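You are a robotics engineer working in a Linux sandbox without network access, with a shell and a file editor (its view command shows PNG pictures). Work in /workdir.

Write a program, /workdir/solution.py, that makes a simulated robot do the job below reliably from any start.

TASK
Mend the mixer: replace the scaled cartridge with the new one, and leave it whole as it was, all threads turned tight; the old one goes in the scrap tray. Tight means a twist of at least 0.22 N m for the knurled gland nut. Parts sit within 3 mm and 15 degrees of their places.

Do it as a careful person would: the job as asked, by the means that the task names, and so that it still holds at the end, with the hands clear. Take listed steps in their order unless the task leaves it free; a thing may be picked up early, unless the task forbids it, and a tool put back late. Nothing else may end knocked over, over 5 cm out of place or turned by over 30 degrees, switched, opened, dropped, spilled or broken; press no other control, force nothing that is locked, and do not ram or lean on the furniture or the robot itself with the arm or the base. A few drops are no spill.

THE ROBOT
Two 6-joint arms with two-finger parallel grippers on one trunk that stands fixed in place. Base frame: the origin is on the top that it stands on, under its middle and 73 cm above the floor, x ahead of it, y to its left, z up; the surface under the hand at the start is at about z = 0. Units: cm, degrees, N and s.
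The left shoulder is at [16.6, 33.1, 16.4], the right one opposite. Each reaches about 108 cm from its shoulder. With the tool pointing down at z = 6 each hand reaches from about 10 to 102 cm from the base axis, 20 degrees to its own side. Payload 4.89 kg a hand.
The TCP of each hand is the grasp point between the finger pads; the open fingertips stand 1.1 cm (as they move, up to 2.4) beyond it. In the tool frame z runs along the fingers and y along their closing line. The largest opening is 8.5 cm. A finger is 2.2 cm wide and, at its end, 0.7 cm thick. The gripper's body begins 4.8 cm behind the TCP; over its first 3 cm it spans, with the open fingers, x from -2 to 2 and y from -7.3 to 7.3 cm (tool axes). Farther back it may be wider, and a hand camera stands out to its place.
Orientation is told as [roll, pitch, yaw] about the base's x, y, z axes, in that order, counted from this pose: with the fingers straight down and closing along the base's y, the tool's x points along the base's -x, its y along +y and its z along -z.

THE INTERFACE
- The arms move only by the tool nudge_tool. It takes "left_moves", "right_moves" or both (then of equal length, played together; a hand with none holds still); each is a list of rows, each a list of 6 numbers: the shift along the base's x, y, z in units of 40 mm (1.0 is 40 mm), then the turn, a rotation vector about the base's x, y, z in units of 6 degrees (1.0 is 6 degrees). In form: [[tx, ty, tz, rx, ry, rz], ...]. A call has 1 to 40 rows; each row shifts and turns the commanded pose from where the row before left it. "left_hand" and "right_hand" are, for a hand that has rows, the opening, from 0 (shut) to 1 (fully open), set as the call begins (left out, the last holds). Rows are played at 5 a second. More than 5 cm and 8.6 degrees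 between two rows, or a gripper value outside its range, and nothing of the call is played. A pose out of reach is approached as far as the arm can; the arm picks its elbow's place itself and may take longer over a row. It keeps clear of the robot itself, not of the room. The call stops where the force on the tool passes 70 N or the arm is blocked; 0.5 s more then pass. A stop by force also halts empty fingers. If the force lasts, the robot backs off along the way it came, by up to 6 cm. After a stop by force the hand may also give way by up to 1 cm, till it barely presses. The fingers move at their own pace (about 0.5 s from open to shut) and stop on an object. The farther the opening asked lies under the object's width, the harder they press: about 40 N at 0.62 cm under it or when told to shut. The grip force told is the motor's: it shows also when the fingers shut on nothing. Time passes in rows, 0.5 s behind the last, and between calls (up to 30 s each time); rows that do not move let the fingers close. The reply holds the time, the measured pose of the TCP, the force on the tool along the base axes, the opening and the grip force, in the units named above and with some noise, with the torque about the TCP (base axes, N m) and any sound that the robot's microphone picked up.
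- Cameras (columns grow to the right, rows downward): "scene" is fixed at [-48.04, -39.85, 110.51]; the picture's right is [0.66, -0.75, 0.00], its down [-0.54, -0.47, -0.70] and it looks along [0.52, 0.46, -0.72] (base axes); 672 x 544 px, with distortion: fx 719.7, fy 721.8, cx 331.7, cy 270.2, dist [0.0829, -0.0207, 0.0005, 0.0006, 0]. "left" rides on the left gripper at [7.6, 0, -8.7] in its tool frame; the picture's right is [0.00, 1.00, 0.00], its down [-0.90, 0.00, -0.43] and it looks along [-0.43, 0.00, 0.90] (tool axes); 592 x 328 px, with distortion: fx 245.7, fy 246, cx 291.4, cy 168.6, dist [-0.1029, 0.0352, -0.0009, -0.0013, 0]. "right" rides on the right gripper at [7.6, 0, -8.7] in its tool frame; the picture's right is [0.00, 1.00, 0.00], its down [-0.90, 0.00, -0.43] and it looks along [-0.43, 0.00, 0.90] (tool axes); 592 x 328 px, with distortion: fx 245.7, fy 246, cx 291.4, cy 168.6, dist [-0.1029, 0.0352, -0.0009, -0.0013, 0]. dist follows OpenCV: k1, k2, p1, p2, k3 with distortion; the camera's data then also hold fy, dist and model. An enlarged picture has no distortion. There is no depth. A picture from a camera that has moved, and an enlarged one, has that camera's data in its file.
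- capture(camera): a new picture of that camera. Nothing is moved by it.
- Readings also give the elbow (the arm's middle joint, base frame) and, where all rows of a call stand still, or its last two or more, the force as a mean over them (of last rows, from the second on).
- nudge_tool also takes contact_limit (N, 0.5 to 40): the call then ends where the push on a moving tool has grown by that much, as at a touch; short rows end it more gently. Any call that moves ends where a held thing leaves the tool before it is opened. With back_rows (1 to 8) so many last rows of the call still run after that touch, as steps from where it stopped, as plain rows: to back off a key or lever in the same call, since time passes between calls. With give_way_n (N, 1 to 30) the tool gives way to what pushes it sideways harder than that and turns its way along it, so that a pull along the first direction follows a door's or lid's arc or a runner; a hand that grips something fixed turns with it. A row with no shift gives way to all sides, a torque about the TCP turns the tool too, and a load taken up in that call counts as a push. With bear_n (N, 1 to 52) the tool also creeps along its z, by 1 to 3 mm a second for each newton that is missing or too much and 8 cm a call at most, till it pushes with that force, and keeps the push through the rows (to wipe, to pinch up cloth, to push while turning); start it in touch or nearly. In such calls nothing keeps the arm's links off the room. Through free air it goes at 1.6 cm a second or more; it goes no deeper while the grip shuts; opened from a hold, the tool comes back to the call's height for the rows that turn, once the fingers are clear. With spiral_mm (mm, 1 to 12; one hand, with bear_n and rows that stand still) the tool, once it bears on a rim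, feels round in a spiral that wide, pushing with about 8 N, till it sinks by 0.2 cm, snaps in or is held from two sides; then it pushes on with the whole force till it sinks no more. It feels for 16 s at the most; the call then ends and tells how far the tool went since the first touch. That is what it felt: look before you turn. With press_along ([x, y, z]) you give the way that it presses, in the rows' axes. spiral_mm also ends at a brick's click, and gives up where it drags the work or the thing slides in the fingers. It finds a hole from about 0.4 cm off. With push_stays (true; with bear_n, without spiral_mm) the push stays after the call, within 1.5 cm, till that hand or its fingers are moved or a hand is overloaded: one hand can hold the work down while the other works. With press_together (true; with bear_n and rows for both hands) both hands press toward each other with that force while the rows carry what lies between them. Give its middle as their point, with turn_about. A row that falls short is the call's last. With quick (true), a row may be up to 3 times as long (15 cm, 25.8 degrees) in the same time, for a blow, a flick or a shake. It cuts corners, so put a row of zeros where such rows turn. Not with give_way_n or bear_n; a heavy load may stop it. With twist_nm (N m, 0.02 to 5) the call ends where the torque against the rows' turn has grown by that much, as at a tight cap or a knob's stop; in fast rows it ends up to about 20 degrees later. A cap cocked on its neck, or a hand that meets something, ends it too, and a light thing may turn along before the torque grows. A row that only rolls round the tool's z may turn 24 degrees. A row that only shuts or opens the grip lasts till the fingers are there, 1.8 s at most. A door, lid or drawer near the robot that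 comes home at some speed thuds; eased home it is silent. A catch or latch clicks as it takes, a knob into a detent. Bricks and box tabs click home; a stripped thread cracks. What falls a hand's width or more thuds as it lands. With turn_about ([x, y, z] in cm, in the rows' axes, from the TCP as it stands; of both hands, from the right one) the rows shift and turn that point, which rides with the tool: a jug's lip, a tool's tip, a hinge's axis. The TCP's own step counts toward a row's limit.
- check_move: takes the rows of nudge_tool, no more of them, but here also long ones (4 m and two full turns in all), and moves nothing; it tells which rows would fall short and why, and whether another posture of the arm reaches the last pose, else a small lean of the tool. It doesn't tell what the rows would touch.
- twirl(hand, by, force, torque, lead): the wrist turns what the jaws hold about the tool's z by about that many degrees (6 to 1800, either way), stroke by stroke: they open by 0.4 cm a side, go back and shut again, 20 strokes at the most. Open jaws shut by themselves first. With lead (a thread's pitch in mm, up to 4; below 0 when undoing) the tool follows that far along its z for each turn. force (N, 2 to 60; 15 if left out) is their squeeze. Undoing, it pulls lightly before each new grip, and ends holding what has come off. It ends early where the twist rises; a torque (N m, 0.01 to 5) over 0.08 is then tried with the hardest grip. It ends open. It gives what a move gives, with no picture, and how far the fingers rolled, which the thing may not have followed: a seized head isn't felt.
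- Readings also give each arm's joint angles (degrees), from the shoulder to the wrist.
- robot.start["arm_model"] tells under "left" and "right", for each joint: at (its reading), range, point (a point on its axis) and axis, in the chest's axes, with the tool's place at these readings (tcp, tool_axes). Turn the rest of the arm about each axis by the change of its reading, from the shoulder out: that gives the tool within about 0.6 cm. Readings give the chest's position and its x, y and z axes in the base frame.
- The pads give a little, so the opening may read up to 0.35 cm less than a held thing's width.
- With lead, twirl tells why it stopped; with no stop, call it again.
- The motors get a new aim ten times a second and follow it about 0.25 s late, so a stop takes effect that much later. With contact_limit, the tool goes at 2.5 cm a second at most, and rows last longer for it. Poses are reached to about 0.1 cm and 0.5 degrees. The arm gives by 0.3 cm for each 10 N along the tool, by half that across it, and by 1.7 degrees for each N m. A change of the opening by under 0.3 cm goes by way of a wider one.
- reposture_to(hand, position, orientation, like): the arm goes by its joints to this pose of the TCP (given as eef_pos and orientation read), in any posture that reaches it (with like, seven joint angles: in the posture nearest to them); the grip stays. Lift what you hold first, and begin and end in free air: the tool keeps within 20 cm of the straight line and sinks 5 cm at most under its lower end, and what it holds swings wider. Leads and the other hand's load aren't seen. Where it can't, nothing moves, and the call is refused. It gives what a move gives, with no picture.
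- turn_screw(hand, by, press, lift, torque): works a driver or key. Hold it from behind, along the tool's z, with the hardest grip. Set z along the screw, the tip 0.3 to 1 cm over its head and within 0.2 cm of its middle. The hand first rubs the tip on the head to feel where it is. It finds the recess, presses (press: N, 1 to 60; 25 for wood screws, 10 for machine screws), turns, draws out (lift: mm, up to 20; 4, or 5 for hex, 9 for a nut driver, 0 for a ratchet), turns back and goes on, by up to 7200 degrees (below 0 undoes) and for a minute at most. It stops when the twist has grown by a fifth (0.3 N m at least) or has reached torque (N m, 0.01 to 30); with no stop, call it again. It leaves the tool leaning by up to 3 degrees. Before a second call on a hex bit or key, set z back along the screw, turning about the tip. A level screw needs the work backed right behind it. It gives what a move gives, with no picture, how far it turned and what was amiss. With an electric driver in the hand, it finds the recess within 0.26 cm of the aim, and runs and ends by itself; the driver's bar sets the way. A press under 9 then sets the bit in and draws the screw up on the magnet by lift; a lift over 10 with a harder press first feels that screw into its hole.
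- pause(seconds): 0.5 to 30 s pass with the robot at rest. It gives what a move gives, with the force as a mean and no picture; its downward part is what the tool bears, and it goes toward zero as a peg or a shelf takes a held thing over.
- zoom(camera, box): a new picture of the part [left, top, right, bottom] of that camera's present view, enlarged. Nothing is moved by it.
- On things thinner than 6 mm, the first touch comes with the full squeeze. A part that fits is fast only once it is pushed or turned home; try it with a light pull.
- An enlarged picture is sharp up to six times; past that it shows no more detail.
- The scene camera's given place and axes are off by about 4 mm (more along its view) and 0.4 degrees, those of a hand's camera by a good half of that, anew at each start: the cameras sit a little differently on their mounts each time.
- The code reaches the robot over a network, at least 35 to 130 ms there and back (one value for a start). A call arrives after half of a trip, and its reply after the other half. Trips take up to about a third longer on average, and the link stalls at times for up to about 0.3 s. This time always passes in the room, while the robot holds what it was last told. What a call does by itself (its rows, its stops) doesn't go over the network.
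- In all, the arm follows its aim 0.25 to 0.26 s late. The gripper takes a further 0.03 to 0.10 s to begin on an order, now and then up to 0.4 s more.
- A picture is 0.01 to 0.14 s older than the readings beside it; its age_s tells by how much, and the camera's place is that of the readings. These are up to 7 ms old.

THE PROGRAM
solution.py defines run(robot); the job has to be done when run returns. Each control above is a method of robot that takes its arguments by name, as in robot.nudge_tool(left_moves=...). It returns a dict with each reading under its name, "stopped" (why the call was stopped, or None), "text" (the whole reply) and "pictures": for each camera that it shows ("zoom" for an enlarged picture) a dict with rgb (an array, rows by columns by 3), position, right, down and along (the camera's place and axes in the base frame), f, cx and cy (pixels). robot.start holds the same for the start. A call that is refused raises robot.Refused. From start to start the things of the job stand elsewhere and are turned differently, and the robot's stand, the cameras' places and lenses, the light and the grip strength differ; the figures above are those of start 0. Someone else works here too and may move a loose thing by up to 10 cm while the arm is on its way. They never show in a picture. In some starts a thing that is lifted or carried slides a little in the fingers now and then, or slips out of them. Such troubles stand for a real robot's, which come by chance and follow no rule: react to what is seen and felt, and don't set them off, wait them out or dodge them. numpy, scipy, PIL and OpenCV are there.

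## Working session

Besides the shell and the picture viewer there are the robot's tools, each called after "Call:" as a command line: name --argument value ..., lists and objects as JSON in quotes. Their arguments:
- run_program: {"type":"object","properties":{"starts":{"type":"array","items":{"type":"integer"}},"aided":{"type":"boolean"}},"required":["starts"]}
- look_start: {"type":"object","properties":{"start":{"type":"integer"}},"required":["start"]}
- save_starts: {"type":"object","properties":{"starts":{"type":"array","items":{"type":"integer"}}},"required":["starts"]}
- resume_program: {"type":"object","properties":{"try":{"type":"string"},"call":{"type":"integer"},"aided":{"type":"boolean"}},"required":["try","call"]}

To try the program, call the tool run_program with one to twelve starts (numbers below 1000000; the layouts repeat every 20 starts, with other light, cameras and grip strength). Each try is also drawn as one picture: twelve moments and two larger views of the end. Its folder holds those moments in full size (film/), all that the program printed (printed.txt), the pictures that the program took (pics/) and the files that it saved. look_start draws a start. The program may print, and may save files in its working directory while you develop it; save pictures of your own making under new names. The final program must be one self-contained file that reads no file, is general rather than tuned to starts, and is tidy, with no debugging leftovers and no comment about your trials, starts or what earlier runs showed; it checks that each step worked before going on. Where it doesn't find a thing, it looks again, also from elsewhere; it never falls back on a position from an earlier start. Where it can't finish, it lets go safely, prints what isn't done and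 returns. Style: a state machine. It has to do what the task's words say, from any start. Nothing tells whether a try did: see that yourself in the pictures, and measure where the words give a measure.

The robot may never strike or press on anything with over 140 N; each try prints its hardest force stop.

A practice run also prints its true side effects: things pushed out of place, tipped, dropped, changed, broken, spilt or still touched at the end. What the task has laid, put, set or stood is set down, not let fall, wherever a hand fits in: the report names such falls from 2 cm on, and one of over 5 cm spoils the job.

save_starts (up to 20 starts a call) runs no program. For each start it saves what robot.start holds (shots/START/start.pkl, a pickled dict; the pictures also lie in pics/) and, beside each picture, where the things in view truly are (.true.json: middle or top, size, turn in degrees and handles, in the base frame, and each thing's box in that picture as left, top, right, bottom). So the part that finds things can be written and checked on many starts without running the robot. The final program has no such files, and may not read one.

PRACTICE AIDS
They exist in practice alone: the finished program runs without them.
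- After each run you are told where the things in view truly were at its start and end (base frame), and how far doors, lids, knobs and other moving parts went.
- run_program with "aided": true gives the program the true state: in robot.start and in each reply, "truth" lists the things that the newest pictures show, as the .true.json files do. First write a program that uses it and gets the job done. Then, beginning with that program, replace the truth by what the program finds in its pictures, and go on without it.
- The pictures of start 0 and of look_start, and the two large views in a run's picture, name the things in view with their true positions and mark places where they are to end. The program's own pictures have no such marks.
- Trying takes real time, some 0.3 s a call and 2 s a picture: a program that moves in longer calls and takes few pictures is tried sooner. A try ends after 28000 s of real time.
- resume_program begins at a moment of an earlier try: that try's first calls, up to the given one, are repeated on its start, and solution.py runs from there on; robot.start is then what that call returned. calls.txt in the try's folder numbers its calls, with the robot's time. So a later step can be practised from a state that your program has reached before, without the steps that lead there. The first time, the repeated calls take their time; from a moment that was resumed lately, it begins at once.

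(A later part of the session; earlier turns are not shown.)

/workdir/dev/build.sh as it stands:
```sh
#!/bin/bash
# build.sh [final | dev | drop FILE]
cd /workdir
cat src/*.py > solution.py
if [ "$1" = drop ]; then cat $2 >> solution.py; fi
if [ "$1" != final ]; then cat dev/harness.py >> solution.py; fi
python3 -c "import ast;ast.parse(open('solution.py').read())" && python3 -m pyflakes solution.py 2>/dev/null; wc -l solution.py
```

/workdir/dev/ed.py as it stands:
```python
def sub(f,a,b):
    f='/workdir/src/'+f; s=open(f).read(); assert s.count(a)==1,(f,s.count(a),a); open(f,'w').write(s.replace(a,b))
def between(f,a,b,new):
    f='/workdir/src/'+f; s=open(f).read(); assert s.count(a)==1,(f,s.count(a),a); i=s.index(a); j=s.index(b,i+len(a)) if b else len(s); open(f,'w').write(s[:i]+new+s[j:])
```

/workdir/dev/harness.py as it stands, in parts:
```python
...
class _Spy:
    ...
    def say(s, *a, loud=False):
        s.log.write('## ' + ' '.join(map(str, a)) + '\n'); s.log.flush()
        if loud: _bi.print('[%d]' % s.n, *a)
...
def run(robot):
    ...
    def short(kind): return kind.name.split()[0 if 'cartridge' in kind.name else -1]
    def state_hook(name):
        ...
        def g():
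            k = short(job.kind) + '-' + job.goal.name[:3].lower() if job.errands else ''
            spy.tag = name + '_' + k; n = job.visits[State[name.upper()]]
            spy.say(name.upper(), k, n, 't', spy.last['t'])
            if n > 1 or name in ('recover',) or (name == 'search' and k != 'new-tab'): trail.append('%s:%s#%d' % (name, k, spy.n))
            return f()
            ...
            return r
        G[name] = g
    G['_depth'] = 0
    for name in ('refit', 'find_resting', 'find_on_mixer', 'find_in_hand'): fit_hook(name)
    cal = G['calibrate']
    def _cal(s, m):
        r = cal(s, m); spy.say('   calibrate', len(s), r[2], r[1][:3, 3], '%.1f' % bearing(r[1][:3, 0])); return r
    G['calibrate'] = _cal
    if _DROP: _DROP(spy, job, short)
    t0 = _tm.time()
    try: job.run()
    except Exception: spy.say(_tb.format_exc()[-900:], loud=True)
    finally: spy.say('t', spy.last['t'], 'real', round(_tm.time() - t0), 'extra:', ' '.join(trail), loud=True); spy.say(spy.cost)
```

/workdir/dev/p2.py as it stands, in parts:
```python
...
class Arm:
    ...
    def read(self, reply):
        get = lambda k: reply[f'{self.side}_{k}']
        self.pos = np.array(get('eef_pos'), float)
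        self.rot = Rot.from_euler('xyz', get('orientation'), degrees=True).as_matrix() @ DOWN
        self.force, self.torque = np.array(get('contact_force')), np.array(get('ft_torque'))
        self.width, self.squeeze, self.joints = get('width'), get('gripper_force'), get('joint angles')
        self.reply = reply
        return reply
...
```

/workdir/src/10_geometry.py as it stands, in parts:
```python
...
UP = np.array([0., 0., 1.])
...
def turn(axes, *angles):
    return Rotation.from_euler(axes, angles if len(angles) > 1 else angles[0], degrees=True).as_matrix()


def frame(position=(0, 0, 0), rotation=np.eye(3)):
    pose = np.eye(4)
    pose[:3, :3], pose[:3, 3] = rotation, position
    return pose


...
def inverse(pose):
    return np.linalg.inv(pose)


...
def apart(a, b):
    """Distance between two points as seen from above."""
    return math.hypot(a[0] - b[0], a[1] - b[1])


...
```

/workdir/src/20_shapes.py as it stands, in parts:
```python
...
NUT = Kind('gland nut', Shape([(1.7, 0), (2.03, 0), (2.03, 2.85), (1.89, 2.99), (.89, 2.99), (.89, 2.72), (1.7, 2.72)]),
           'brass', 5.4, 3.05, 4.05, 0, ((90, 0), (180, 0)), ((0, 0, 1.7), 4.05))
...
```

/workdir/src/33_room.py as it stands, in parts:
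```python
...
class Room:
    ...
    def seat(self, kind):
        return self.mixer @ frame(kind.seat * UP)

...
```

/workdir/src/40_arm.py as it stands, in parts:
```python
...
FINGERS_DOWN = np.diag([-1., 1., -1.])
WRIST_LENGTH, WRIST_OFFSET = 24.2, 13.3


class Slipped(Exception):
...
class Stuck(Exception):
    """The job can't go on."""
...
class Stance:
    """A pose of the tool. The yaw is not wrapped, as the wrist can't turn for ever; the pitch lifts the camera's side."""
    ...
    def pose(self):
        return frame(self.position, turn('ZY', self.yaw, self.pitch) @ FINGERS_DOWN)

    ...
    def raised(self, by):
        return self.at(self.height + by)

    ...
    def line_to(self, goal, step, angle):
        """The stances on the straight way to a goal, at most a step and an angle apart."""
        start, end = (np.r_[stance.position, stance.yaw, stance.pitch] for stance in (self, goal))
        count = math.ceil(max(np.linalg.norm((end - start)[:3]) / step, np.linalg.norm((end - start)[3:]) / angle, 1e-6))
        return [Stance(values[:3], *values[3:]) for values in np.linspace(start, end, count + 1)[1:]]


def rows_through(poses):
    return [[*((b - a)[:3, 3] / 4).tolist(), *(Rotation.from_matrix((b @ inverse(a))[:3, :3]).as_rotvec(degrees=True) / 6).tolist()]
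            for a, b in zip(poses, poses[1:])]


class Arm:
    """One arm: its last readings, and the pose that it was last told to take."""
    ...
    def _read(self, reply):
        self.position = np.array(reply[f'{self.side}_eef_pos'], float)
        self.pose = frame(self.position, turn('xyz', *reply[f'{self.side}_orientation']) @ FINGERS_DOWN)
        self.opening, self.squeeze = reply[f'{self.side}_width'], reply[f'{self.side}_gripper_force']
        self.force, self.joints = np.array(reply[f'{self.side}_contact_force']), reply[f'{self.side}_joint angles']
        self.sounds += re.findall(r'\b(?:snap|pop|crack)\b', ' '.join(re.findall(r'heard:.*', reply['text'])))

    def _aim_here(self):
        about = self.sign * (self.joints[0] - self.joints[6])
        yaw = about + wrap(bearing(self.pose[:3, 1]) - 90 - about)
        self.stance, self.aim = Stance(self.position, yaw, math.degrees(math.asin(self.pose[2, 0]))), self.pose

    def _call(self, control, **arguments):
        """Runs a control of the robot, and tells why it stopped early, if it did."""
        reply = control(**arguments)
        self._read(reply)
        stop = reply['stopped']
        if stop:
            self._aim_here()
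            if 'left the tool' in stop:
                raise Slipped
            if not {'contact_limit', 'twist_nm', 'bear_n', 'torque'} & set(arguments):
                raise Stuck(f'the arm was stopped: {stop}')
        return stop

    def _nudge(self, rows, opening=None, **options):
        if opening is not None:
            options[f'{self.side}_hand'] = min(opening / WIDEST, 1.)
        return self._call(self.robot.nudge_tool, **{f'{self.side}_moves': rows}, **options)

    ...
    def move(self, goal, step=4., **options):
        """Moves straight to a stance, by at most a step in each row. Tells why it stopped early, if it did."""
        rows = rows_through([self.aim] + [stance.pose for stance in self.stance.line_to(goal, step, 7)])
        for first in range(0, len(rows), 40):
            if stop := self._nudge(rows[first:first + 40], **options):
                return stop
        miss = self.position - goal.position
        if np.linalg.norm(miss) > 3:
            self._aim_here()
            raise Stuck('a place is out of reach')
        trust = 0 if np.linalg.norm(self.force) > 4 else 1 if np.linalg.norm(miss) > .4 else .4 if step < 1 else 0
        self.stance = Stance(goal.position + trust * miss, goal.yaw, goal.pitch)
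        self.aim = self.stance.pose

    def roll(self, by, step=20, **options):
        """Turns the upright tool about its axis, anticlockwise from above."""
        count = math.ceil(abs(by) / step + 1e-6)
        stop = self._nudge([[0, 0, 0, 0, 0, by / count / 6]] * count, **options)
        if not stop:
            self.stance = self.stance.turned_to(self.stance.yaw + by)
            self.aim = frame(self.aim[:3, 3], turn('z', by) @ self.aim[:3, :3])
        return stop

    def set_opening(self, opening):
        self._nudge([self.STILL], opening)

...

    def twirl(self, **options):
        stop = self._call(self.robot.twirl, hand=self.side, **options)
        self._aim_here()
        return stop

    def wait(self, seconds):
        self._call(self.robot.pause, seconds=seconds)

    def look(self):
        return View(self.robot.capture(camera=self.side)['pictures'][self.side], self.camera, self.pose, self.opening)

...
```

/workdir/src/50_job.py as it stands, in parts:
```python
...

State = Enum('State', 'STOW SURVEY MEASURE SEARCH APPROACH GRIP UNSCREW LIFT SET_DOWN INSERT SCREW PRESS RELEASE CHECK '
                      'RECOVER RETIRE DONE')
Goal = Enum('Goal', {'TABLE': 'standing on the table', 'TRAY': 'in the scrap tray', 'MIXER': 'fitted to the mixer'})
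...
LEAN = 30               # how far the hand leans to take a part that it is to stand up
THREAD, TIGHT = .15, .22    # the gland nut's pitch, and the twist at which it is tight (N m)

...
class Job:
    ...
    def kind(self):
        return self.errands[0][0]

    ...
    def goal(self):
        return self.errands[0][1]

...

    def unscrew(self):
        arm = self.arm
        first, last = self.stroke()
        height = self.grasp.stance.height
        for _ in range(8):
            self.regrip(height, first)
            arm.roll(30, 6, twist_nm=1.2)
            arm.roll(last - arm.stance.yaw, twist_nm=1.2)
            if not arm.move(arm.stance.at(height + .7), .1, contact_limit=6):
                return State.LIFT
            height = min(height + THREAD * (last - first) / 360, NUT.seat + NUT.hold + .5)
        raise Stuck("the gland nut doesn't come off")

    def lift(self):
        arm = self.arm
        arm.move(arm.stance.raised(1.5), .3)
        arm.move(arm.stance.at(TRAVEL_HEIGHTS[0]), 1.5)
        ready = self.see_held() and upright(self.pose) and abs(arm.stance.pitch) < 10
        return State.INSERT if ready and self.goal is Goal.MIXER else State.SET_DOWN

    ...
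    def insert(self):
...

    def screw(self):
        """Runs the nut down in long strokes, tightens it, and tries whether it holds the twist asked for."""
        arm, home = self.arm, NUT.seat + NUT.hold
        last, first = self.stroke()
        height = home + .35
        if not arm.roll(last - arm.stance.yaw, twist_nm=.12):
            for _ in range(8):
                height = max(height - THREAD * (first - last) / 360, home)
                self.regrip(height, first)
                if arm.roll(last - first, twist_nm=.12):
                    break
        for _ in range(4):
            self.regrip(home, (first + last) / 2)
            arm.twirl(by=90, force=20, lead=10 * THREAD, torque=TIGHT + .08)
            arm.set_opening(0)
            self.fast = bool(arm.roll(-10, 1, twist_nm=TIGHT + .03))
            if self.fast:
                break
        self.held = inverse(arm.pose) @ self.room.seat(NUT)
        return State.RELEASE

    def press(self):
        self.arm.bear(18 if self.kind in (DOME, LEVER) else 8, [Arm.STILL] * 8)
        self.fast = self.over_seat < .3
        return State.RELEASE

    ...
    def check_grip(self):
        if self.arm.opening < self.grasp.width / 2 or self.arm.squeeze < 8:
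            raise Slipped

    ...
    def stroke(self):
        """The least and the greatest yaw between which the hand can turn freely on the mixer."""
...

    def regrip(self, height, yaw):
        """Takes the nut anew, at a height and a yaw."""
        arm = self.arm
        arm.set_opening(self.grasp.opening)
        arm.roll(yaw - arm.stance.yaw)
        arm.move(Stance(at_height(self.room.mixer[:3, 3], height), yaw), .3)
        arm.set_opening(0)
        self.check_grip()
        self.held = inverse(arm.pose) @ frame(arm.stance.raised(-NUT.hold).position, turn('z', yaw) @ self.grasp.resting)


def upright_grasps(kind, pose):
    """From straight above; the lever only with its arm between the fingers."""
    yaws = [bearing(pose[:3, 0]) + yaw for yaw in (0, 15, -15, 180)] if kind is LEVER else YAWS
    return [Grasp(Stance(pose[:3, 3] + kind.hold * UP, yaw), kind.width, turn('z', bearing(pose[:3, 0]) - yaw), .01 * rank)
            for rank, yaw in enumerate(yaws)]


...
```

```bash
cd /workdir; sed -n '/LIFT new-mix/,/CHECK new-mix/p;/INSERT ring-mix/,/CHECK ring-mix/p;/INSERT nut-mix/,/SCREW/p;/INSERT dome-mix/,/CHECK dome/p' runs/019_start3/log.txt | cut -c1-200; sed -n '/INSERT new-mix/,/CHECK new-mix/p;/INSERT dome-mix/,/CHECK dome/p;/INSERT lever-mix/,/CHECK lever/p' runs/019_start11/log.txt | cut -c1-200
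```

```text
## LIFT new-mix 1 t 261.8
195 nudge {moves: 5} t=263.5 p=[32.39, -2.52, 7.25] o=[0.0, 0.0, 0.0] F=[0.2, 0.3, -0.3] T=-0.05 w=1.56 gf=33.0 
196 nudge {moves: 6} t=265.3 p=[32.26, -2.4, 16.0] o=[0.0, 0.0, 0.0] F=[-0.1, 0.4, 0.2] T=0.0 w=1.56 gf=32.7 
197 zoom lift_new-mix
##    find_in_hand new 0.63 foot [32.3  -2.38 10.17] tilt 0 yaw 32 | err [ 0.01  0.02 -0.03] tilt 0 dyaw -1 (0.2s)
## INSERT new-mix 1 t 265.3
199 nudge {moves: 5} t=267.5 p=[33.53, 15.09, 15.94] o=[-0.3, -0.4, -32.1] F=[0.0, 0.1, -0.7] T=-0.03 w=1.56 gf=32.5 
200 zoom insert_new-mix
##    find_in_hand new 0.57 foot [33.6  15.03 10.11] tilt 0 yaw 0 | err [-0.01 -0.05 -0.09] tilt 0 dyaw -1 (0.2s)
201 nudge {moves: 8} t=270.1 p=[34.3, 14.97, 13.74] o=[-0.2, -0.3, -32.0] F=[-0.3, -0.7, 0.2] T=0.0 w=1.56 gf=32.5 
202 zoom insert_new-mix
##    find_in_hand new 0.59 foot [34.37 14.92  7.9 ] tilt 0 yaw 1 | err [ 0.07 -0.06 -0.1 ] tilt 0 dyaw -0 (0.2s)
203 nudge {moves: 4} t=271.9 p=[34.18, 15.07, 12.72] o=[-0.1, -0.4, -32.5] F=[0.8, -0.3, -1.4] T=0.04 w=1.56 gf=32.3 
204 nudge {moves: 22, contact_limit: 5} t=274.3 p=[34.13, 15.0, 11.87] o=[-0.2, -0.3, -32.5] F=[-1.3, 0.8, 0.9] T=-0.03 w=1.56 gf=32.8 stopped in row 9 (right hand): CONTACT
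205 zoom insert_new-mix
##    find_in_hand new 0.61 foot [34.2  14.95  6.02] tilt 0 yaw 1 | err [ 0.1  -0.03 -0.08] tilt 0 dyaw -0 (0.2s)
206 nudge {moves: 3, bear_n: 10, spiral_mm: 3} t=278.0 p=[34.07, 15.02, 9.8] o=[-0.3, 0.0, -32.5] F=[-0.7, -0.1, 2.0] T=0.01 w=1.56 gf=32.5 the right tool went since the first touch: [-0.07, 0.01, -2.
## PRESS new-mix 1 t 278.0
207 nudge {moves: 8, bear_n: 8} t=280.3 p=[34.08, 15.04, 9.78] o=[-0.3, 0.0, -32.5] F=[-1.9, -1.6, 9.6] T=0.0 w=1.56 gf=32.7 
## RELEASE new-mix 1 t 280.3
208 nudge {moves: 1, hand: 0.42} t=281.7 p=[34.07, 15.03, 9.79] o=[-0.3, 0.0, -32.5] F=[0.4, 0.7, -0.1] T=-0.01 w=3.65 gf=0.1 
209 nudge {moves: 4} t=283.1 p=[34.07, 14.98, 15.52] o=[-0.2, 0.0, -32.5] F=[-0.2, 0.3, 0.3] T=-0.02 w=3.65 gf=0.1 
## CHECK new-mix 1 t 283.1
## INSERT ring-mix 1 t 297.2
224 nudge {moves: 4} t=299.0 p=[34.05, 14.89, 16.03] o=[0.0, -0.1, 0.1] F=[0.3, 0.1, 0.0] T=-0.03 w=2.89 gf=33.2 
225 zoom insert_ring-mix
##    find_in_hand ring 0.64 foot [34.02 14.91 13.63] tilt 1 yaw -0 | err [0.02 0.02 0.01] tilt 0 dyaw -0 (0.1s)
226 nudge {moves: 6} t=301.1 p=[34.03, 14.91, 14.45] o=[0.0, -0.1, 0.1] F=[0.6, -0.2, -0.3] T=-0.01 w=2.89 gf=32.8 
227 zoom insert_ring-mix
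##    find_in_hand ring 0.67 foot [34.   14.93 12.05] tilt 1 yaw -0 | err [-0.    0.03  0.03] tilt 0 dyaw -0 (0.1s)
228 nudge {moves: 4} t=302.9 p=[34.0, 14.98, 13.4] o=[0.0, -0.1, 0.1] F=[-0.2, 0.1, -0.1] T=-0.02 w=2.89 gf=33.1 
229 nudge {moves: 28, contact_limit: 5} t=309.2 p=[33.95, 14.99, 9.64] o=[0.1, -0.1, 0.1] F=[-0.3, 0.7, 0.4] T=-0.01 w=2.89 gf=32.4 stopped in row 28 (right hand): CONTACT
230 zoom insert_ring-mix
##    find_in_hand ring 0.55 foot [33.92 15.01  7.23] tilt 0 yaw -0 | err [0.02 0.02 0.01] tilt 0 dyaw -0 (0.1s)
## PRESS ring-mix 1 t 309.2
231 nudge {moves: 8, bear_n: 8} t=311.7 p=[33.98, 15.04, 9.63] o=[0.0, -0.1, 0.1] F=[-0.6, -1.4, 8.7] T=0.03 w=2.89 gf=33.3 
## RELEASE ring-mix 1 t 311.7
232 nudge {moves: 1, hand: 0.58} t=313.2 p=[33.98, 15.04, 9.63] o=[0.0, -0.1, 0.1] F=[-0.2, 0.3, 0.0] T=0.02 w=4.91 gf=0.1 
233 nudge {moves: 4} t=314.7 p=[33.9, 15.03, 15.32] o=[0.1, -0.1, 0.1] F=[0.3, -0.8, 0.3] T=-0.01 w=4.91 gf=0.0 
## CHECK ring-mix 1 t 314.7
## INSERT nut-mix 1 t 330.0
249 nudge {moves: 13} t=333.7 p=[33.82, 14.86, 15.98] o=[-0.1, -0.2, -89.7] F=[-0.4, -0.2, -1.0] T=0.01 w=4.08 gf=32.7 
250 zoom insert_nut-mix
##    find_in_hand nut 0.77 foot [33.84 14.95 12.75] tilt 0 yaw -0 | err [-0.06  0.05  0.04] tilt 0 dyaw -0 (0.2s)
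251 nudge {moves: 3} t=335.3 p=[33.92, 14.98, 15.21] o=[0.0, -0.2, -89.6] F=[-0.6, 0.1, -0.3] T=0.01 w=4.08 gf=32.4 
252 zoom insert_nut-mix
##    find_in_hand nut 0.77 foot [33.94 15.07 11.98] tilt 0 yaw -0 | err [0.04 0.07 0.07] tilt 0 dyaw -0 (0.2s)
253 nudge {moves: 4} t=337.1 p=[33.97, 14.8, 14.25] o=[0.0, -0.2, -89.6] F=[0.2, -0.1, -2.4] T=0.0 w=4.08 gf=32.2 
254 nudge {moves: 40, contact_limit: 5} t=345.1 p=[34.0, 14.89, 9.16] o=[0.0, -0.2, -89.6] F=[-0.1, 1.0, 0.2] T=0.02 w=4.08 gf=33.3 stopped in row 37 (right hand): CONTACT
255 zoom insert_nut-mix
##    find_in_hand nut 0.71 foot [34.03 14.98  5.89] tilt 0 yaw -0 | err [ 0.02 -0.02 -0.02] tilt 0 dyaw -0 (0.2s)
## SCREW nut-mix 1 t 345.1
## INSERT dome-mix 1 t 429.3
301 nudge {moves: 4} t=431.4 p=[34.17, 14.9, 16.08] o=[-0.1, -0.1, 0.4] F=[-0.4, -0.5, -0.4] T=-0.04 w=4.73 gf=32.3 
302 zoom insert_dome-mix
##    find_in_hand dome 0.65 foot [34.22 14.91 12.48] tilt 0 yaw -0 | err [0.02 0.02 0.03] tilt 0 dyaw -0 (0.2s)
303 nudge {moves: 2} t=432.7 p=[34.05, 14.99, 15.64] o=[0.0, 0.0, 0.4] F=[-0.6, -0.1, -1.1] T=0.02 w=4.73 gf=32.9 
304 zoom insert_dome-mix
##    find_in_hand dome 0.66 foot [34.1  15.01 12.04] tilt 0 yaw -0 | err [ 0.    0.01 -0.01] tilt 0 dyaw -0 (0.2s)
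305 nudge {moves: 4} t=434.5 p=[33.98, 14.92, 14.59] o=[0.0, 0.0, 0.4] F=[0.2, -0.2, -0.7] T=0.02 w=4.73 gf=32.7 
306 nudge {moves: 40, contact_limit: 5} t=443.1 p=[33.93, 14.95, 8.73] o=[0.0, -0.1, 0.4] F=[0.5, -0.1, 1.1] T=-0.02 w=4.73 gf=32.4 
307 nudge {moves: 2, contact_limit: 5} t=444.3 p=[33.95, 15.0, 8.62] o=[0.0, -0.1, 0.4] F=[1.5, 3.8, -1.3] T=-0.04 w=4.73 gf=33.0 heard: snap | stopped in row 2 (right hand): CONTACT
308 zoom insert_dome-mix
##    find_in_hand dome 0.52 foot [34.01 15.02  5.03] tilt 0 yaw -0 | err [0.01 0.02 0.08] tilt 0 dyaw -0 (0.2s)
## PRESS dome-mix 1 t 444.3
309 nudge {moves: 8, bear_n: 18} t=446.8 p=[33.95, 15.0, 8.62] o=[0.0, -0.1, 0.4] F=[-2.0, -1.1, 15.2] T=0.01 w=4.73 gf=33.1 
## RELEASE dome-mix 1 t 446.8
310 nudge {moves: 1, hand: 0.79} t=448.3 p=[33.95, 15.0, 8.61] o=[0.0, -0.1, 0.4] F=[-0.4, 0.2, 0.5] T=0.0 w=6.73 gf=0.0 
311 nudge {moves: 4} t=449.7 p=[33.84, 14.89, 13.86] o=[0.0, -0.1, 0.4] F=[0.2, 0.7, -0.2] T=0.0 w=6.73 gf=0.1 
## CHECK dome-mix 1 t 449.7
## INSERT new-mix 1 t 258.7
202 nudge {moves: 8} t=261.2 p=[33.85, 4.94, 15.96] o=[0.1, 0.4, 51.1] F=[0.1, -0.3, -0.1] T=0.03 w=1.62 gf=30.4 
203 zoom insert_new-mix
##    find_in_hand new 0.60 foot [33.82  4.92  9.93] tilt 0 yaw 180 | err [ 0.03  0.03 -0.07] tilt 0 dyaw -0 (0.2s)
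204 nudge {moves: 7} t=263.4 p=[33.97, 5.03, 13.98] o=[0.1, 0.5, 51.4] F=[0.0, -0.2, -0.4] T=-0.01 w=1.62 gf=30.2 
205 zoom insert_new-mix
##    find_in_hand new 0.60 foot [33.94  5.01  7.94] tilt 0 yaw -180 | err [ 0.05  0.02 -0.06] tilt 0 dyaw 0 (0.2s)
206 nudge {moves: 4} t=265.1 p=[33.96, 4.96, 12.94] o=[0.1, 0.4, 50.9] F=[0.7, 0.5, -0.2] T=-0.01 w=1.62 gf=29.7 
207 nudge {moves: 22, contact_limit: 5} t=270.2 p=[33.99, 5.02, 9.99] o=[0.1, 0.4, 50.9] F=[0.0, 1.1, -0.1] T=-0.01 w=1.62 gf=29.3 stopped in row 22 (right hand): CONTACT
208 zoom insert_new-mix
##    find_in_hand new 0.59 foot [33.96  5.01  3.95] tilt 0 yaw 179 | err [-0.03  0.02 -0.05] tilt 0 dyaw -1 (0.2s)
## PRESS new-mix 1 t 270.2
209 nudge {moves: 8, bear_n: 8} t=272.6 p=[34.02, 5.04, 9.98] o=[0.1, 0.5, 50.9] F=[-0.9, -1.1, 7.6] T=-0.04 w=1.62 gf=29.7 
## RELEASE new-mix 1 t 272.6
210 nudge {moves: 1, hand: 0.42} t=273.9 p=[34.01, 5.05, 9.98] o=[0.1, 0.5, 50.9] F=[-0.3, 0.3, -1.0] T=0.02 w=3.65 gf=0.1 
211 nudge {moves: 4} t=275.3 p=[33.99, 4.98, 15.54] o=[0.1, 0.4, 50.9] F=[0.9, -0.7, -0.4] T=0.01 w=3.65 gf=0.1 
## CHECK new-mix 1 t 275.3
## INSERT dome-mix 1 t 415.7
304 nudge {moves: 4} t=417.5 p=[34.03, 4.89, 15.92] o=[0.1, 0.0, 0.1] F=[0.1, -0.1, -1.0] T=0.0 w=4.74 gf=29.7 
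305 zoom insert_dome-mix
##    find_in_hand dome 0.71 foot [34.06  4.91 12.55] tilt 0 yaw -0 | err [-0.04  0.    0.  ] tilt 0 dyaw -0 (0.1s)
306 nudge {moves: 3} t=418.9 p=[33.96, 4.88, 15.38] o=[0.0, 0.0, 0.6] F=[-0.2, 0.7, -1.8] T=0.02 w=4.74 gf=29.4 
307 zoom insert_dome-mix
##    find_in_hand dome 0.72 foot [33.99  4.89 12.01] tilt 0 yaw 0 | err [-0.01 -0.01 -0.04] tilt 0 dyaw 0 (0.1s)
308 nudge {moves: 4} t=420.4 p=[33.98, 5.02, 14.36] o=[0.0, 0.0, 0.6] F=[0.0, -0.8, -0.8] T=-0.02 w=4.74 gf=29.2 
309 nudge {moves: 40, contact_limit: 5} t=428.9 p=[33.93, 4.95, 8.45] o=[0.1, -0.1, 0.6] F=[1.5, 0.8, 1.6] T=-0.04 w=4.74 gf=30.0 
310 nudge {moves: 2, contact_limit: 5} t=430.0 p=[33.97, 5.0, 8.36] o=[0.0, 0.0, 0.6] F=[1.4, 1.4, -3.6] T=-0.02 w=4.74 gf=29.4 heard: snap | stopped in row 2 (right hand): CONTACT
311 zoom insert_dome-mix
##    find_in_hand dome 0.53 foot [34.    5.01  5.  ] tilt 0 yaw 0 | err [0.   0.01 0.05] tilt 0 dyaw 0 (0.2s)
## PRESS dome-mix 1 t 430.0
312 nudge {moves: 8, bear_n: 18} t=432.3 p=[33.96, 5.0, 8.36] o=[0.0, -0.1, 0.6] F=[-4.4, -3.9, 17.1] T=0.0 w=4.74 gf=29.6 
## RELEASE dome-mix 1 t 432.3
313 nudge {moves: 1, hand: 0.79} t=433.7 p=[33.96, 5.0, 8.36] o=[0.0, -0.1, 0.6] F=[0.4, -0.6, 0.2] T=0.01 w=6.74 gf=0.0 
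314 nudge {moves: 4} t=435.0 p=[33.99, 4.98, 13.67] o=[0.0, -0.1, 0.6] F=[-0.1, 0.4, 0.4] T=-0.03 w=6.74 gf=0.0 
## CHECK dome-mix 1 t 435.0
## INSERT lever-mix 1 t 451.0
330 nudge {moves: 13} t=454.5 p=[33.91, 4.98, 15.95] o=[0.1, 0.5, -0.6] F=[0.8, -0.6, -0.6] T=-0.02 w=2.56 gf=30.0 
331 zoom insert_lever-mix
##    find_in_hand lever 0.64 foot [33.87  4.99 13.3 ] tilt 0 yaw -0 | err [ 0.04 -0.   -0.02] tilt 0 dyaw -0 (0.2s)
332 nudge {moves: 5} t=456.3 p=[34.01, 4.95, 14.57] o=[0.1, 0.4, -0.5] F=[-0.2, -0.4, -0.4] T=0.05 w=2.56 gf=29.5 
333 zoom insert_lever-mix
##    find_in_hand lever 0.61 foot [33.97  4.96 11.92] tilt 0 yaw -0 | err [ 0.05 -0.03 -0.1 ] tilt 0 dyaw -0 (0.1s)
334 nudge {moves: 4} t=457.8 p=[34.03, 4.98, 13.68] o=[0.1, 0.4, -0.5] F=[-0.3, -0.5, -0.3] T=-0.01 w=2.56 gf=30.0 
335 nudge {moves: 16, contact_limit: 5} t=460.2 p=[33.96, 4.98, 12.79] o=[0.2, 0.2, -0.5] F=[0.3, -0.1, 0.1] T=0.03 w=2.56 gf=29.9 stopped in row 9 (right hand): CONTACT
336 zoom insert_lever-mix
##    find_in_hand lever 0.60 foot [33.93  5.   10.15] tilt 0 yaw -0 | err [ 0.   -0.   -0.08] tilt 0 dyaw -0 (0.1s)
337 nudge {moves: 3, bear_n: 10, spiral_mm: 3} t=466.9 p=[34.11, 5.06, 11.59] o=[-0.4, 0.7, -0.5] F=[-0.7, -0.4, 0.7] T=0.01 w=2.56 gf=29.7 the right tool went since the first touch: [0.12, 0.08, 0.01
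## PRESS lever-mix 1 t 466.9
338 nudge {moves: 8, bear_n: 18} t=469.0 p=[34.11, 5.07, 11.58] o=[-0.2, 0.5, -0.5] F=[-4.4, -3.8, 17.6] T=-0.04 w=2.56 gf=30.0 
## RELEASE lever-mix 1 t 469.0
339 nudge {moves: 1, hand: 0.54} t=470.8 p=[34.1, 5.06, 11.58] o=[-0.2, 0.5, -0.5] F=[1.6, 0.3, -0.4] T=0.01 w=4.65 gf=0.0 
340 nudge {moves: 4} t=472.2 p=[34.26, 5.09, 16.92] o=[-0.2, 0.5, -0.5] F=[0.0, 0.1, 0.0] T=-0.01 w=4.65 gf=0.1 
## CHECK lever-mix 1 t 472.2
```

```bash
cd /workdir; python3 - <<'E'
import sys; sys.path.insert(0,'dev')
from ed import *
sub('40_arm.py','''WRIST_LENGTH, WRIST_OFFSET = 24.2, 13.3
''','''WRIST_LENGTH, WRIST_OFFSET = 24.2, 13.3
GIVE = .04              # how far the arm gives along the tool for each N
''')
sub('40_arm.py','''        self.force, self.joints = np.array(reply[f'{self.side}_contact_force']), reply[f'{self.side}_joint angles']
''','''        self.force, self.torque = np.array(reply[f'{self.side}_contact_force']), reply[f'{self.side}_ft_torque']
        self.joints = reply[f'{self.side}_joint angles']
''')
sub('40_arm.py','''        self.stance, self.aim = Stance(self.position, yaw, math.degrees(math.asin(self.pose[2, 0]))), self.pose
''','''        self.aim = self.pose @ frame(-GIVE * (self.force @ self.pose[:3, 2]) * UP)
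        self.stance = Stance(self.aim[:3, 3], yaw, math.degrees(math.asin(self.pose[2, 0])))
''')
sub('40_arm.py',"'bear_n', 'torque'}","'bear_n'}")
sub('40_arm.py',"np.linalg.norm(miss) > .4 else .4","np.linalg.norm(miss) > .3 + .2 * step else .4")
between('40_arm.py','    def twirl(','    def wait(','')
sub('40_arm.py','''    def look(self):''','''    def mean_twist(self):
        """The torque that resists a clockwise turn; single readings shake too much."""
        torques = [self.torque[2]]
        for _ in range(5):
            self.wait(.5)
            torques.append(self.torque[2])
        return np.mean(torques)

    def look(self):''')
between('40_arm.py','    def roll(','        stop = self._nudge([[0','''    def roll(self, by, **options):
        """Turns the upright tool about its axis, anticlockwise from above."""
        count = math.ceil(abs(by) / 20 + 1e-6)
''')
sub('50_job.py','SCREW PRESS RELEASE CHECK \'\n                      \'RECOVER','SCREW TIGHTEN PRESS \'\n                      \'RELEASE CHECK RECOVER')
sub('50_job.py','''THREAD, TIGHT = .15, .22    # the gland nut's pitch, and the twist at which it is tight (N m)''','''THREAD = 7 * 360        # more than the gland nut ever needs to be turned
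TIGHT = .22             # the twist at which it is tight (N m)''')
between('50_job.py','    def unscrew(self):','    def lift(','''    def unscrew(self):
        """Turns the nut back in long strokes till it follows a light pull."""
        arm = self.arm
        least, most = self.stroke()
        for _ in range(math.ceil(THREAD / (most - least))):
            self.regrip(least)
            arm.roll(most - least, twist_nm=1.2)
            if not arm.move(arm.stance.raised(.7), .1, contact_limit=6):
                return State.LIFT
        raise Stuck("the gland nut doesn't come off")

''')
between('50_job.py','    def screw(self):','    def press(','''    def screw(self):
        """Runs the nut down in long strokes till it resists."""
        arm = self.arm
        least, most = self.stroke()
        for _ in range(math.ceil(THREAD / (most - least)) + 1):
            if arm.roll(least - arm.stance.yaw, twist_nm=TIGHT / 2):
                self.regrip((least + most) / 2)
                return State.TIGHTEN
            self.regrip(most)
        return State.RELEASE

    def tighten(self):
        """Turns on in small steps till the twist is well over what is asked, or the fingers slip at more than that."""
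        twists = []
        for _ in range(16):
            self.arm.roll(-2.5)
            twists.append(self.arm.mean_twist())
            self.fast = max(twists) > 1.2 * TIGHT
            if twists[-1] > 1.6 * TIGHT or self.fast and twists[-1] < max(twists) / 2:
                break
        return State.RELEASE if self.fast else State.SCREW

''')
between('50_job.py','    def regrip(','def upright_grasps','''    def regrip(self, yaw):
        """Takes the nut anew, at another yaw."""
        arm = self.arm
        foot = self.room.seat(NUT)[:3, 3] + .2 * UP
        arm.set_opening(self.grasp.opening)
        arm.roll(yaw - arm.stance.yaw)
        arm.move(Stance(foot + NUT.hold * UP, yaw), .3)
        arm.set_opening(0)
        self.check_grip()
        self.held = inverse(arm.pose) @ frame(foot, turn('z', yaw) @ self.grasp.resting)


''')
E
cat > dev/drop.py <<'E'


def _DROP(spy, job, short):
    import random
    arm = job.arm; move = arm.move; done = set(); rnd = random.SystemRandom()
    def dropping(goal, step=4., **k):
        key = (job.kind.name, job.goal) if job.errands else None
        if job.held is not None and step == 4 and key not in done and apart(goal.position, arm.stance.position) > 5:
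            done.add(key)
            if rnd.random() < _P:
                way = arm.stance.line_to(goal, 3, 7); i = rnd.randrange(len(way))
                rows = rows_through([arm.aim] + [s.pose for s in way])
                if i: arm._nudge(rows[:i][:40])
                arm._nudge(rows[i:i + 2] if i <= 40 else [Arm.STILL], arm.opening + 1); arm._aim_here()
                spy.say('FORCED DROP', short(job.kind), arm.position); raise Slipped
        return move(goal, step, **k)
    arm.move = dropping
_P = .4
E
python3 - <<'E'
s=open('/workdir/dev/harness.py').read()
s=s.replace("    if _DROP:","    mt = job.arm.mean_twist\n    def _mt():\n        r = mt(); spy.say('   twist %.2f' % r); return r\n    job.arm.mean_twist = _mt\n    if _DROP:")
s=s.replace("trail.append('%s:%s#%d' % (name, k, spy.n))","trail.append('%s:%s#%d' % (name[:4], k, spy.n) if name in ('recover', 'search') or n > 3 else name[:2])")
open('/workdir/dev/harness.py','w').write(s)
E
dev/build.sh drop dev/drop.py
```

```text
1394 solution.py
```

Call:
run_program --starts '[1,2,4,6,8,9,10,13]' --aided true

```text
start 1: the program ran to its end; ended at 843 s after 2250 calls; force stops 0; side effects: mixer ring on the floor; picture: runs/022_start1/film.png
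truly, at the start (base frame, cm): new cartridge middle [30.3, 0.4, 3.2], turned -23.0 degrees; mixer lever middle [22.0, 10.0, 10.0], turned -90.0 degrees; chrome dome middle [24.0, 10.0, 6.9], turned -90.0 degrees; scrap tray top [20.3, -5.6, 0.4], turned -105.0 degrees; mixer leaflet middle [49.1, 6.5, 13.3], turned -100.0 degrees
truly, at the end (base frame, cm): new cartridge middle [30.3, 0.4, 3.2], turned -23.0 degrees; mixer lever middle [33.0, -16.7, 1.1], turned 97.0 degrees; knurled gland nut middle [13.0, -17.9, 1.5], turned -115.0 degrees; chrome dome middle [24.0, 24.0, 1.9], turned -90.0 degrees; scaled cartridge middle [24.0, 10.0, 7.2], turned -90.0 degrees; scrap tray top [20.3, -5.6, 0.4], turned -105.0 degrees; mixer leaflet middle [49.1, 6.5, 13.3], turned -100.0 degrees
[2250] Gave up: step SEARCH failed 10 times.
[2250] Not done: pressure ring standing on the table; scaled cartridge in the scrap tray; new cartridge fitted to the mixer; pressure ring fitted to the mixer; gland nut fitted to the mixer; dome fitted to the mixer; lever fitted to the mixer.
[2250] t 842.9 real 2247 extra: reco:lever-tab#58 sear:lever-tab#61 ap gr li se reco:nut-tab#1131 sear:nut-tab#1134 ap gr li se ap gr li se re ch reco:ring-tab#1883 sear:ring-tab#1886 sear:ring-tab#1922 sear:ring-tab#1959 sear:ring-tab#1995 sear:ring-tab#2031 sear:ring-tab#2067 sear:ring-tab#2103 sear:ring-tab#2140 sear:ring-tab#2178 sear:ring-tab#2211

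start 2: the program ran to its end; ended at 675 s after 518 calls; force stops 0; side effects: none; picture: runs/022_start2/film.png
truly, at the start (base frame, cm): new cartridge middle [30.2, 32.4, 3.2], turned 69.0 degrees; mixer lever middle [32.0, 20.0, 10.0], turned -90.0 degrees; chrome dome middle [34.0, 20.0, 6.9], turned -90.0 degrees; scrap tray top [18.8, 4.2, 0.4], turned 100.0 degrees; mixer leaflet middle [54.5, 21.1, 13.3], turned -76.0 degrees; scrap tray middle [18.8, 4.2, 1.3], turned 100.0 degrees
truly, at the end (base frame, cm): new cartridge middle [34.0, 20.0, 7.2], turned -89.0 degrees; mixer lever middle [32.0, 20.0, 10.0], turned -90.0 degrees; chrome dome middle [34.0, 20.0, 6.9], turned -90.0 degrees; scaled cartridge middle [18.4, 3.8, 3.6], turned -92.0 degrees; mixer leaflet middle [54.5, 21.1, 13.3], turned -76.0 degrees; scrap tray middle [16.8, 3.7, 1.3], turned 89.0 degrees
[518] Done: the mixer is whole with its new cartridge, and the scaled one is in the tray.
[518] t 674.8 real 1259 extra: reco:lever-tab#57 sear:lever-tab#60 ap gr sear:lever-tab#75 ap gr li se appr:lever-tab#104 grip:lever-tab#111 li se re ch appr:lever-tab#127 grip:lever-tab#134 lift:lever-tab#137 set_:lever-tab#140 re ch reco:nut-tab#213 sear:nut-tab#216 reco:ring-tab#234 sear:ring-tab#237 reco:ring-mix#304 sear:ring-mix#307 ap gr li in reco:lever-mix#461 sear:lever-mix#464 ap gr li ap gr li in re ch

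start 4: the program ran to its end; ended at 745 s after 1088 calls; force stops 0; side effects: none; picture: runs/022_start4/film.png
truly, at the start (base frame, cm): new cartridge middle [12.4, -7.9, 3.2], turned -108.0 degrees; mixer lever middle [27.0, 10.0, 10.0], turned -90.0 degrees; chrome dome middle [29.0, 10.0, 6.9], turned -90.0 degrees; scrap tray top [28.6, -5.0, 0.4], turned 8.0 degrees; mixer leaflet middle [56.4, 0.1, 13.3], turned -88.0 degrees; scrap tray middle [28.6, -5.0, 1.3], turned 8.0 degrees
truly, at the end (base frame, cm): mixer lever middle [27.0, 10.0, 10.0], turned -90.0 degrees; chrome dome middle [29.0, 10.0, 6.9], turned 112.0 degrees; scaled cartridge middle [28.6, -5.0, 1.7], turned 90.0 degrees; scrap tray top [28.6, -5.0, 0.4], turned 8.0 degrees; scrap tray middle [28.6, -5.0, 1.3], turned 8.0 degrees; mixer leaflet middle [56.4, 0.1, 13.3], turned -88.0 degrees
[1088] Done: the mixer is whole with its new cartridge, and the scaled one is in the tray.
[1088] t 745.2 real 1667 extra: reco:nut-tab#131 sear:nut-tab#134 reco:ring-tab#152 sear:ring-tab#155 reco:scaled-tra#174 sear:scaled-tra#177 ap gr li se sear:dome-mix#387 ap reco:dome-mix#403 sear:dome-mix#406 ap gr li reco:dome-mix#421 sear:dome-mix#424 appr:dome-mix#429 gr li appr:dome-mix#661 grip:dome-mix#668 lift:dome-mix#671 se re ch appr:dome-mix#1014 grip:dome-mix#1021 lift:dome-mix#1024 re ch reco:lever-mix#1056 sear:lever-mix#1059 ap gr li in

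start 6: the program ran to its end; ended at 328 s after 250 calls; force stops 0; side effects: none; picture: runs/022_start6/film.png
truly, at the start (base frame, cm): new cartridge middle [14.9, 3.9, 3.2], turned -138.0 degrees; mixer lever middle [22.0, 20.0, 10.0], turned -90.0 degrees; chrome dome middle [24.0, 20.0, 6.9], turned -90.0 degrees; scrap tray top [27.2, -2.4, 0.4], turned 5.0 degrees; mixer leaflet middle [45.9, 20.9, 13.3], turned -88.0 degrees; scrap tray middle [27.2, -2.4, 1.3], turned 5.0 degrees
truly, at the end (base frame, cm): new cartridge middle [14.9, 3.9, 3.2], turned -138.0 degrees; mixer lever middle [8.4, 34.7, 1.1], turned 73.0 degrees; chrome dome middle [24.0, 20.0, 6.9], turned -90.0 degrees; scaled cartridge middle [24.0, 20.0, 7.2], turned -90.0 degrees; scrap tray top [27.2, -2.4, 0.4], turned 5.0 degrees
[250] Gave up: step APPROACH failed 10 times.
[250] Not done: lever standing on the table; dome standing on the table; gland nut standing on the table; pressure ring standing on the table; scaled cartridge in the scrap tray; new cartridge fitted to the mixer; pressure ring fitted to the mixer; gland nut fitted to the mixer; dome fitted to the mixer; lever fitted to the mixer.
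[250] t 328.2 real 514 extra: reco:lever-tab#58 sear:lever-tab#61 ap sear:lever-tab#95 ap sear:lever-tab#113 appr:lever-tab#129 sear:lever-tab#129 appr:lever-tab#142 sear:lever-tab#146 appr:lever-tab#151 sear:lever-tab#155 appr:lever-tab#174 sear:lever-tab#178 appr:lever-tab#194 sear:lever-tab#198 appr:lever-tab#211 sear:lever-tab#217 appr:lever-tab#233 sear:lever-tab#233

start 8: the program ran to its end; ended at 767 s after 1796 calls; force stops 0; side effects: none; picture: runs/022_start8/film.png
truly, at the start (base frame, cm): new cartridge middle [29.1, 8.8, 3.2], turned 67.0 degrees; mixer lever middle [27.0, 20.0, 10.0], turned -90.0 degrees; chrome dome middle [29.0, 20.0, 6.9], turned -90.0 degrees; mixer leaflet middle [49.6, 15.9, 13.3], turned -90.0 degrees; scrap tray middle [29.1, -13.8, 1.3], turned -68.0 degrees
truly, at the end (base frame, cm): new cartridge middle [45.9, 46.0, 3.2], turned -128.0 degrees; pressure ring middle [33.1, 2.0, 0.4], turned 1.0 degrees; mixer lever middle [27.1, 33.9, 1.1], turned -90.0 degrees; chrome dome middle [21.0, 7.0, 1.9], turned -90.0 degrees; scaled cartridge middle [29.0, -14.1, 3.6], turned -89.0 degrees; scrap tray top [29.1, -13.8, 0.4], turned -68.0 degrees; mixer leaflet middle [49.6, 15.9, 13.3], turned -90.0 degrees
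[1796] Gave up: step APPROACH failed 10 times.
[1796] Not done: new cartridge fitted to the mixer; pressure ring fitted to the mixer; gland nut fitted to the mixer; dome fitted to the mixer; lever fitted to the mixer.
[1796] t 766.6 real 1977 extra: reco:ring-tab#149 sear:ring-tab#152 ap gr li se reco:new-mix#218 sear:new-mix#221 ap gr li ap sear:new-mix#1576 appr:new-mix#1603 sear:new-mix#1603 appr:new-mix#1630 sear:new-mix#1630 appr:new-mix#1658 sear:new-mix#1658 appr:new-mix#1687 sear:new-mix#1687 sear:new-mix#1712 appr:new-mix#1735 sear:new-mix#1735 appr:new-mix#1755 sear:new-mix#1755 appr:new-mix#1775 sear:new-mix#1775

start 9: the program ran to its end; ended at 508 s after 427 calls; force stops 0; side effects: none; picture: runs/022_start9/film.png
truly, at the start (base frame, cm): new cartridge middle [24.0, -29.6, 3.2], turned -174.0 degrees; mixer lever middle [27.0, 5.0, 10.0], turned -90.0 degrees; chrome dome middle [29.0, 5.0, 6.9], turned -90.0 degrees; scrap tray top [34.5, -26.9, 0.4], turned -87.0 degrees; mixer leaflet middle [53.3, 9.3, 13.3], turned -100.0 degrees; scrap tray middle [34.5, -26.9, 1.3], turned -87.0 degrees
truly, at the end (base frame, cm): mixer lever middle [27.0, 5.0, 10.0], turned -90.0 degrees; chrome dome middle [29.0, 5.0, 6.9], turned -92.0 degrees; scaled cartridge middle [34.5, -26.4, 3.6], turned -88.0 degrees; scrap tray top [34.5, -26.9, 0.4], turned -87.0 degrees; mixer leaflet middle [53.3, 9.3, 13.3], turned -100.0 degrees
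[427] Done: the mixer is whole with its new cartridge, and the scaled one is in the tray.
[427] t 508.3 real 999 extra: reco:dome-tab#81 sear:dome-tab#84 reco:nut-mix#265 sear:nut-mix#268 ap gr li in

start 10: the program ran to its end; ended at 854 s after 711 calls; force stops 0; side effects: none; picture: runs/022_start10/film.png
truly, at the start (base frame, cm): new cartridge middle [9.9, 2.1, 3.2], turned 169.0 degrees; mixer lever middle [22.0, 15.0, 10.0], turned -90.0 degrees; chrome dome middle [24.0, 15.0, 6.9], turned -90.0 degrees; scrap tray top [18.9, -10.8, 0.4], turned -122.0 degrees; mixer leaflet middle [40.5, 18.8, 13.3], turned -86.0 degrees; scrap tray middle [18.9, -10.8, 1.3], turned -122.0 degrees
truly, at the end (base frame, cm): new cartridge middle [24.0, 15.0, 7.2], turned 88.0 degrees; pressure ring middle [11.9, 15.6, 1.5], turned -151.0 degrees; mixer lever middle [8.5, 4.5, 1.1], turned 136.0 degrees; knurled gland nut middle [25.0, 0.9, 1.5], turned -20.0 degrees; chrome dome middle [34.0, -9.9, 1.9], turned 22.0 degrees; scaled cartridge middle [19.0, -10.5, 3.6], turned -89.0 degrees; scrap tray top [18.8, -11.1, 0.4], turned -123.0 degrees; mixer leaflet middle [40.5, 18.9, 13.3], turned -86.0 degrees; scrap tray middle [18.8, -11.1, 1.3], turned -123.0 degrees
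[711] Gave up: step SEARCH failed 10 times.
[711] Not done: pressure ring fitted to the mixer; gland nut fitted to the mixer; dome fitted to the mixer; lever fitted to the mixer.
[711] t 854.0 real 1528 extra: reco:lever-tab#60 sear:lever-tab#63 ap sear:lever-tab#76 ap sear:lever-tab#89 appr:lever-tab#96 sear:lever-tab#96 appr:lever-tab#105 sear:lever-tab#105 reco:dome-tab#134 sear:dome-tab#137 ap gr li se ap gr li se re ch appr:dome-tab#186 grip:dome-tab#193 lift:dome-tab#196 set_:dome-tab#199 re ch appr:dome-tab#209 grip:dome-tab#216 lift:dome-tab#219 set_:dome-tab#222 rele:dome-tab#229 chec:dome-tab#231 ap reco:new-mix#345 sear:new-mix#348 ap gr li appr:new-mix#381 gr li se re ch appr:new-mix#406 grip:new-mix#413 lift:new-mix#416 in re ch reco:ring-mix#447 sear:ring-mix#450 ap sear:ring-mix#473 sear:ring-mix#511 ap sear:ring-mix#529 appr:ring-mix#545 sear:ring-mix#549 sear:ring-mix#590 appr:ring-mix#605 sear:ring-mix#609 sear:ring-mix#650 appr:ring-mix#666 sear:ring-mix#670 appr:ring-mix#686 sear:ring-mix#690 appr:ring-mix#706

start 13: the program ran to its end; ended at 671 s after 525 calls; force stops 0; side effects: none; picture: runs/022_start13/film.png
truly, at the start (base frame, cm): new cartridge middle [40.3, 10.0, 3.2], turned -34.0 degrees; mixer lever middle [32.0, 10.0, 10.0], turned -90.0 degrees; chrome dome middle [34.0, 10.0, 6.9], turned -90.0 degrees; scrap tray top [29.6, -11.3, 0.4], turned -64.0 degrees; mixer leaflet middle [56.5, 3.4, 13.3], turned -97.0 degrees; scrap tray middle [29.6, -11.3, 1.3], turned -64.0 degrees
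truly, at the end (base frame, cm): new cartridge middle [34.0, 10.0, 7.2], turned 92.0 degrees; mixer lever middle [32.1, 10.1, 10.0], turned -90.0 degrees; chrome dome middle [34.0, 10.0, 6.9], turned 10.0 degrees; scaled cartridge middle [29.4, -11.5, 3.6], turned -92.0 degrees; scrap tray top [29.6, -11.3, 0.4], turned -64.0 degrees; mixer leaflet middle [56.5, 3.4, 13.3], turned -97.0 degrees; scrap tray middle [29.6, -11.3, 1.3], turned -64.0 degrees
[525] Done: the mixer is whole with its new cartridge, and the scaled one is in the tray.
[525] t 671.3 real 1326 extra: reco:nut-tab#128 sear:nut-tab#131 reco:new-mix#195 sear:new-mix#198 ap gr li ap gr li se re ch appr:new-mix#264 grip:new-mix#271 lift:new-mix#274 in re ch ap sear:dome-mix#468 ap
```

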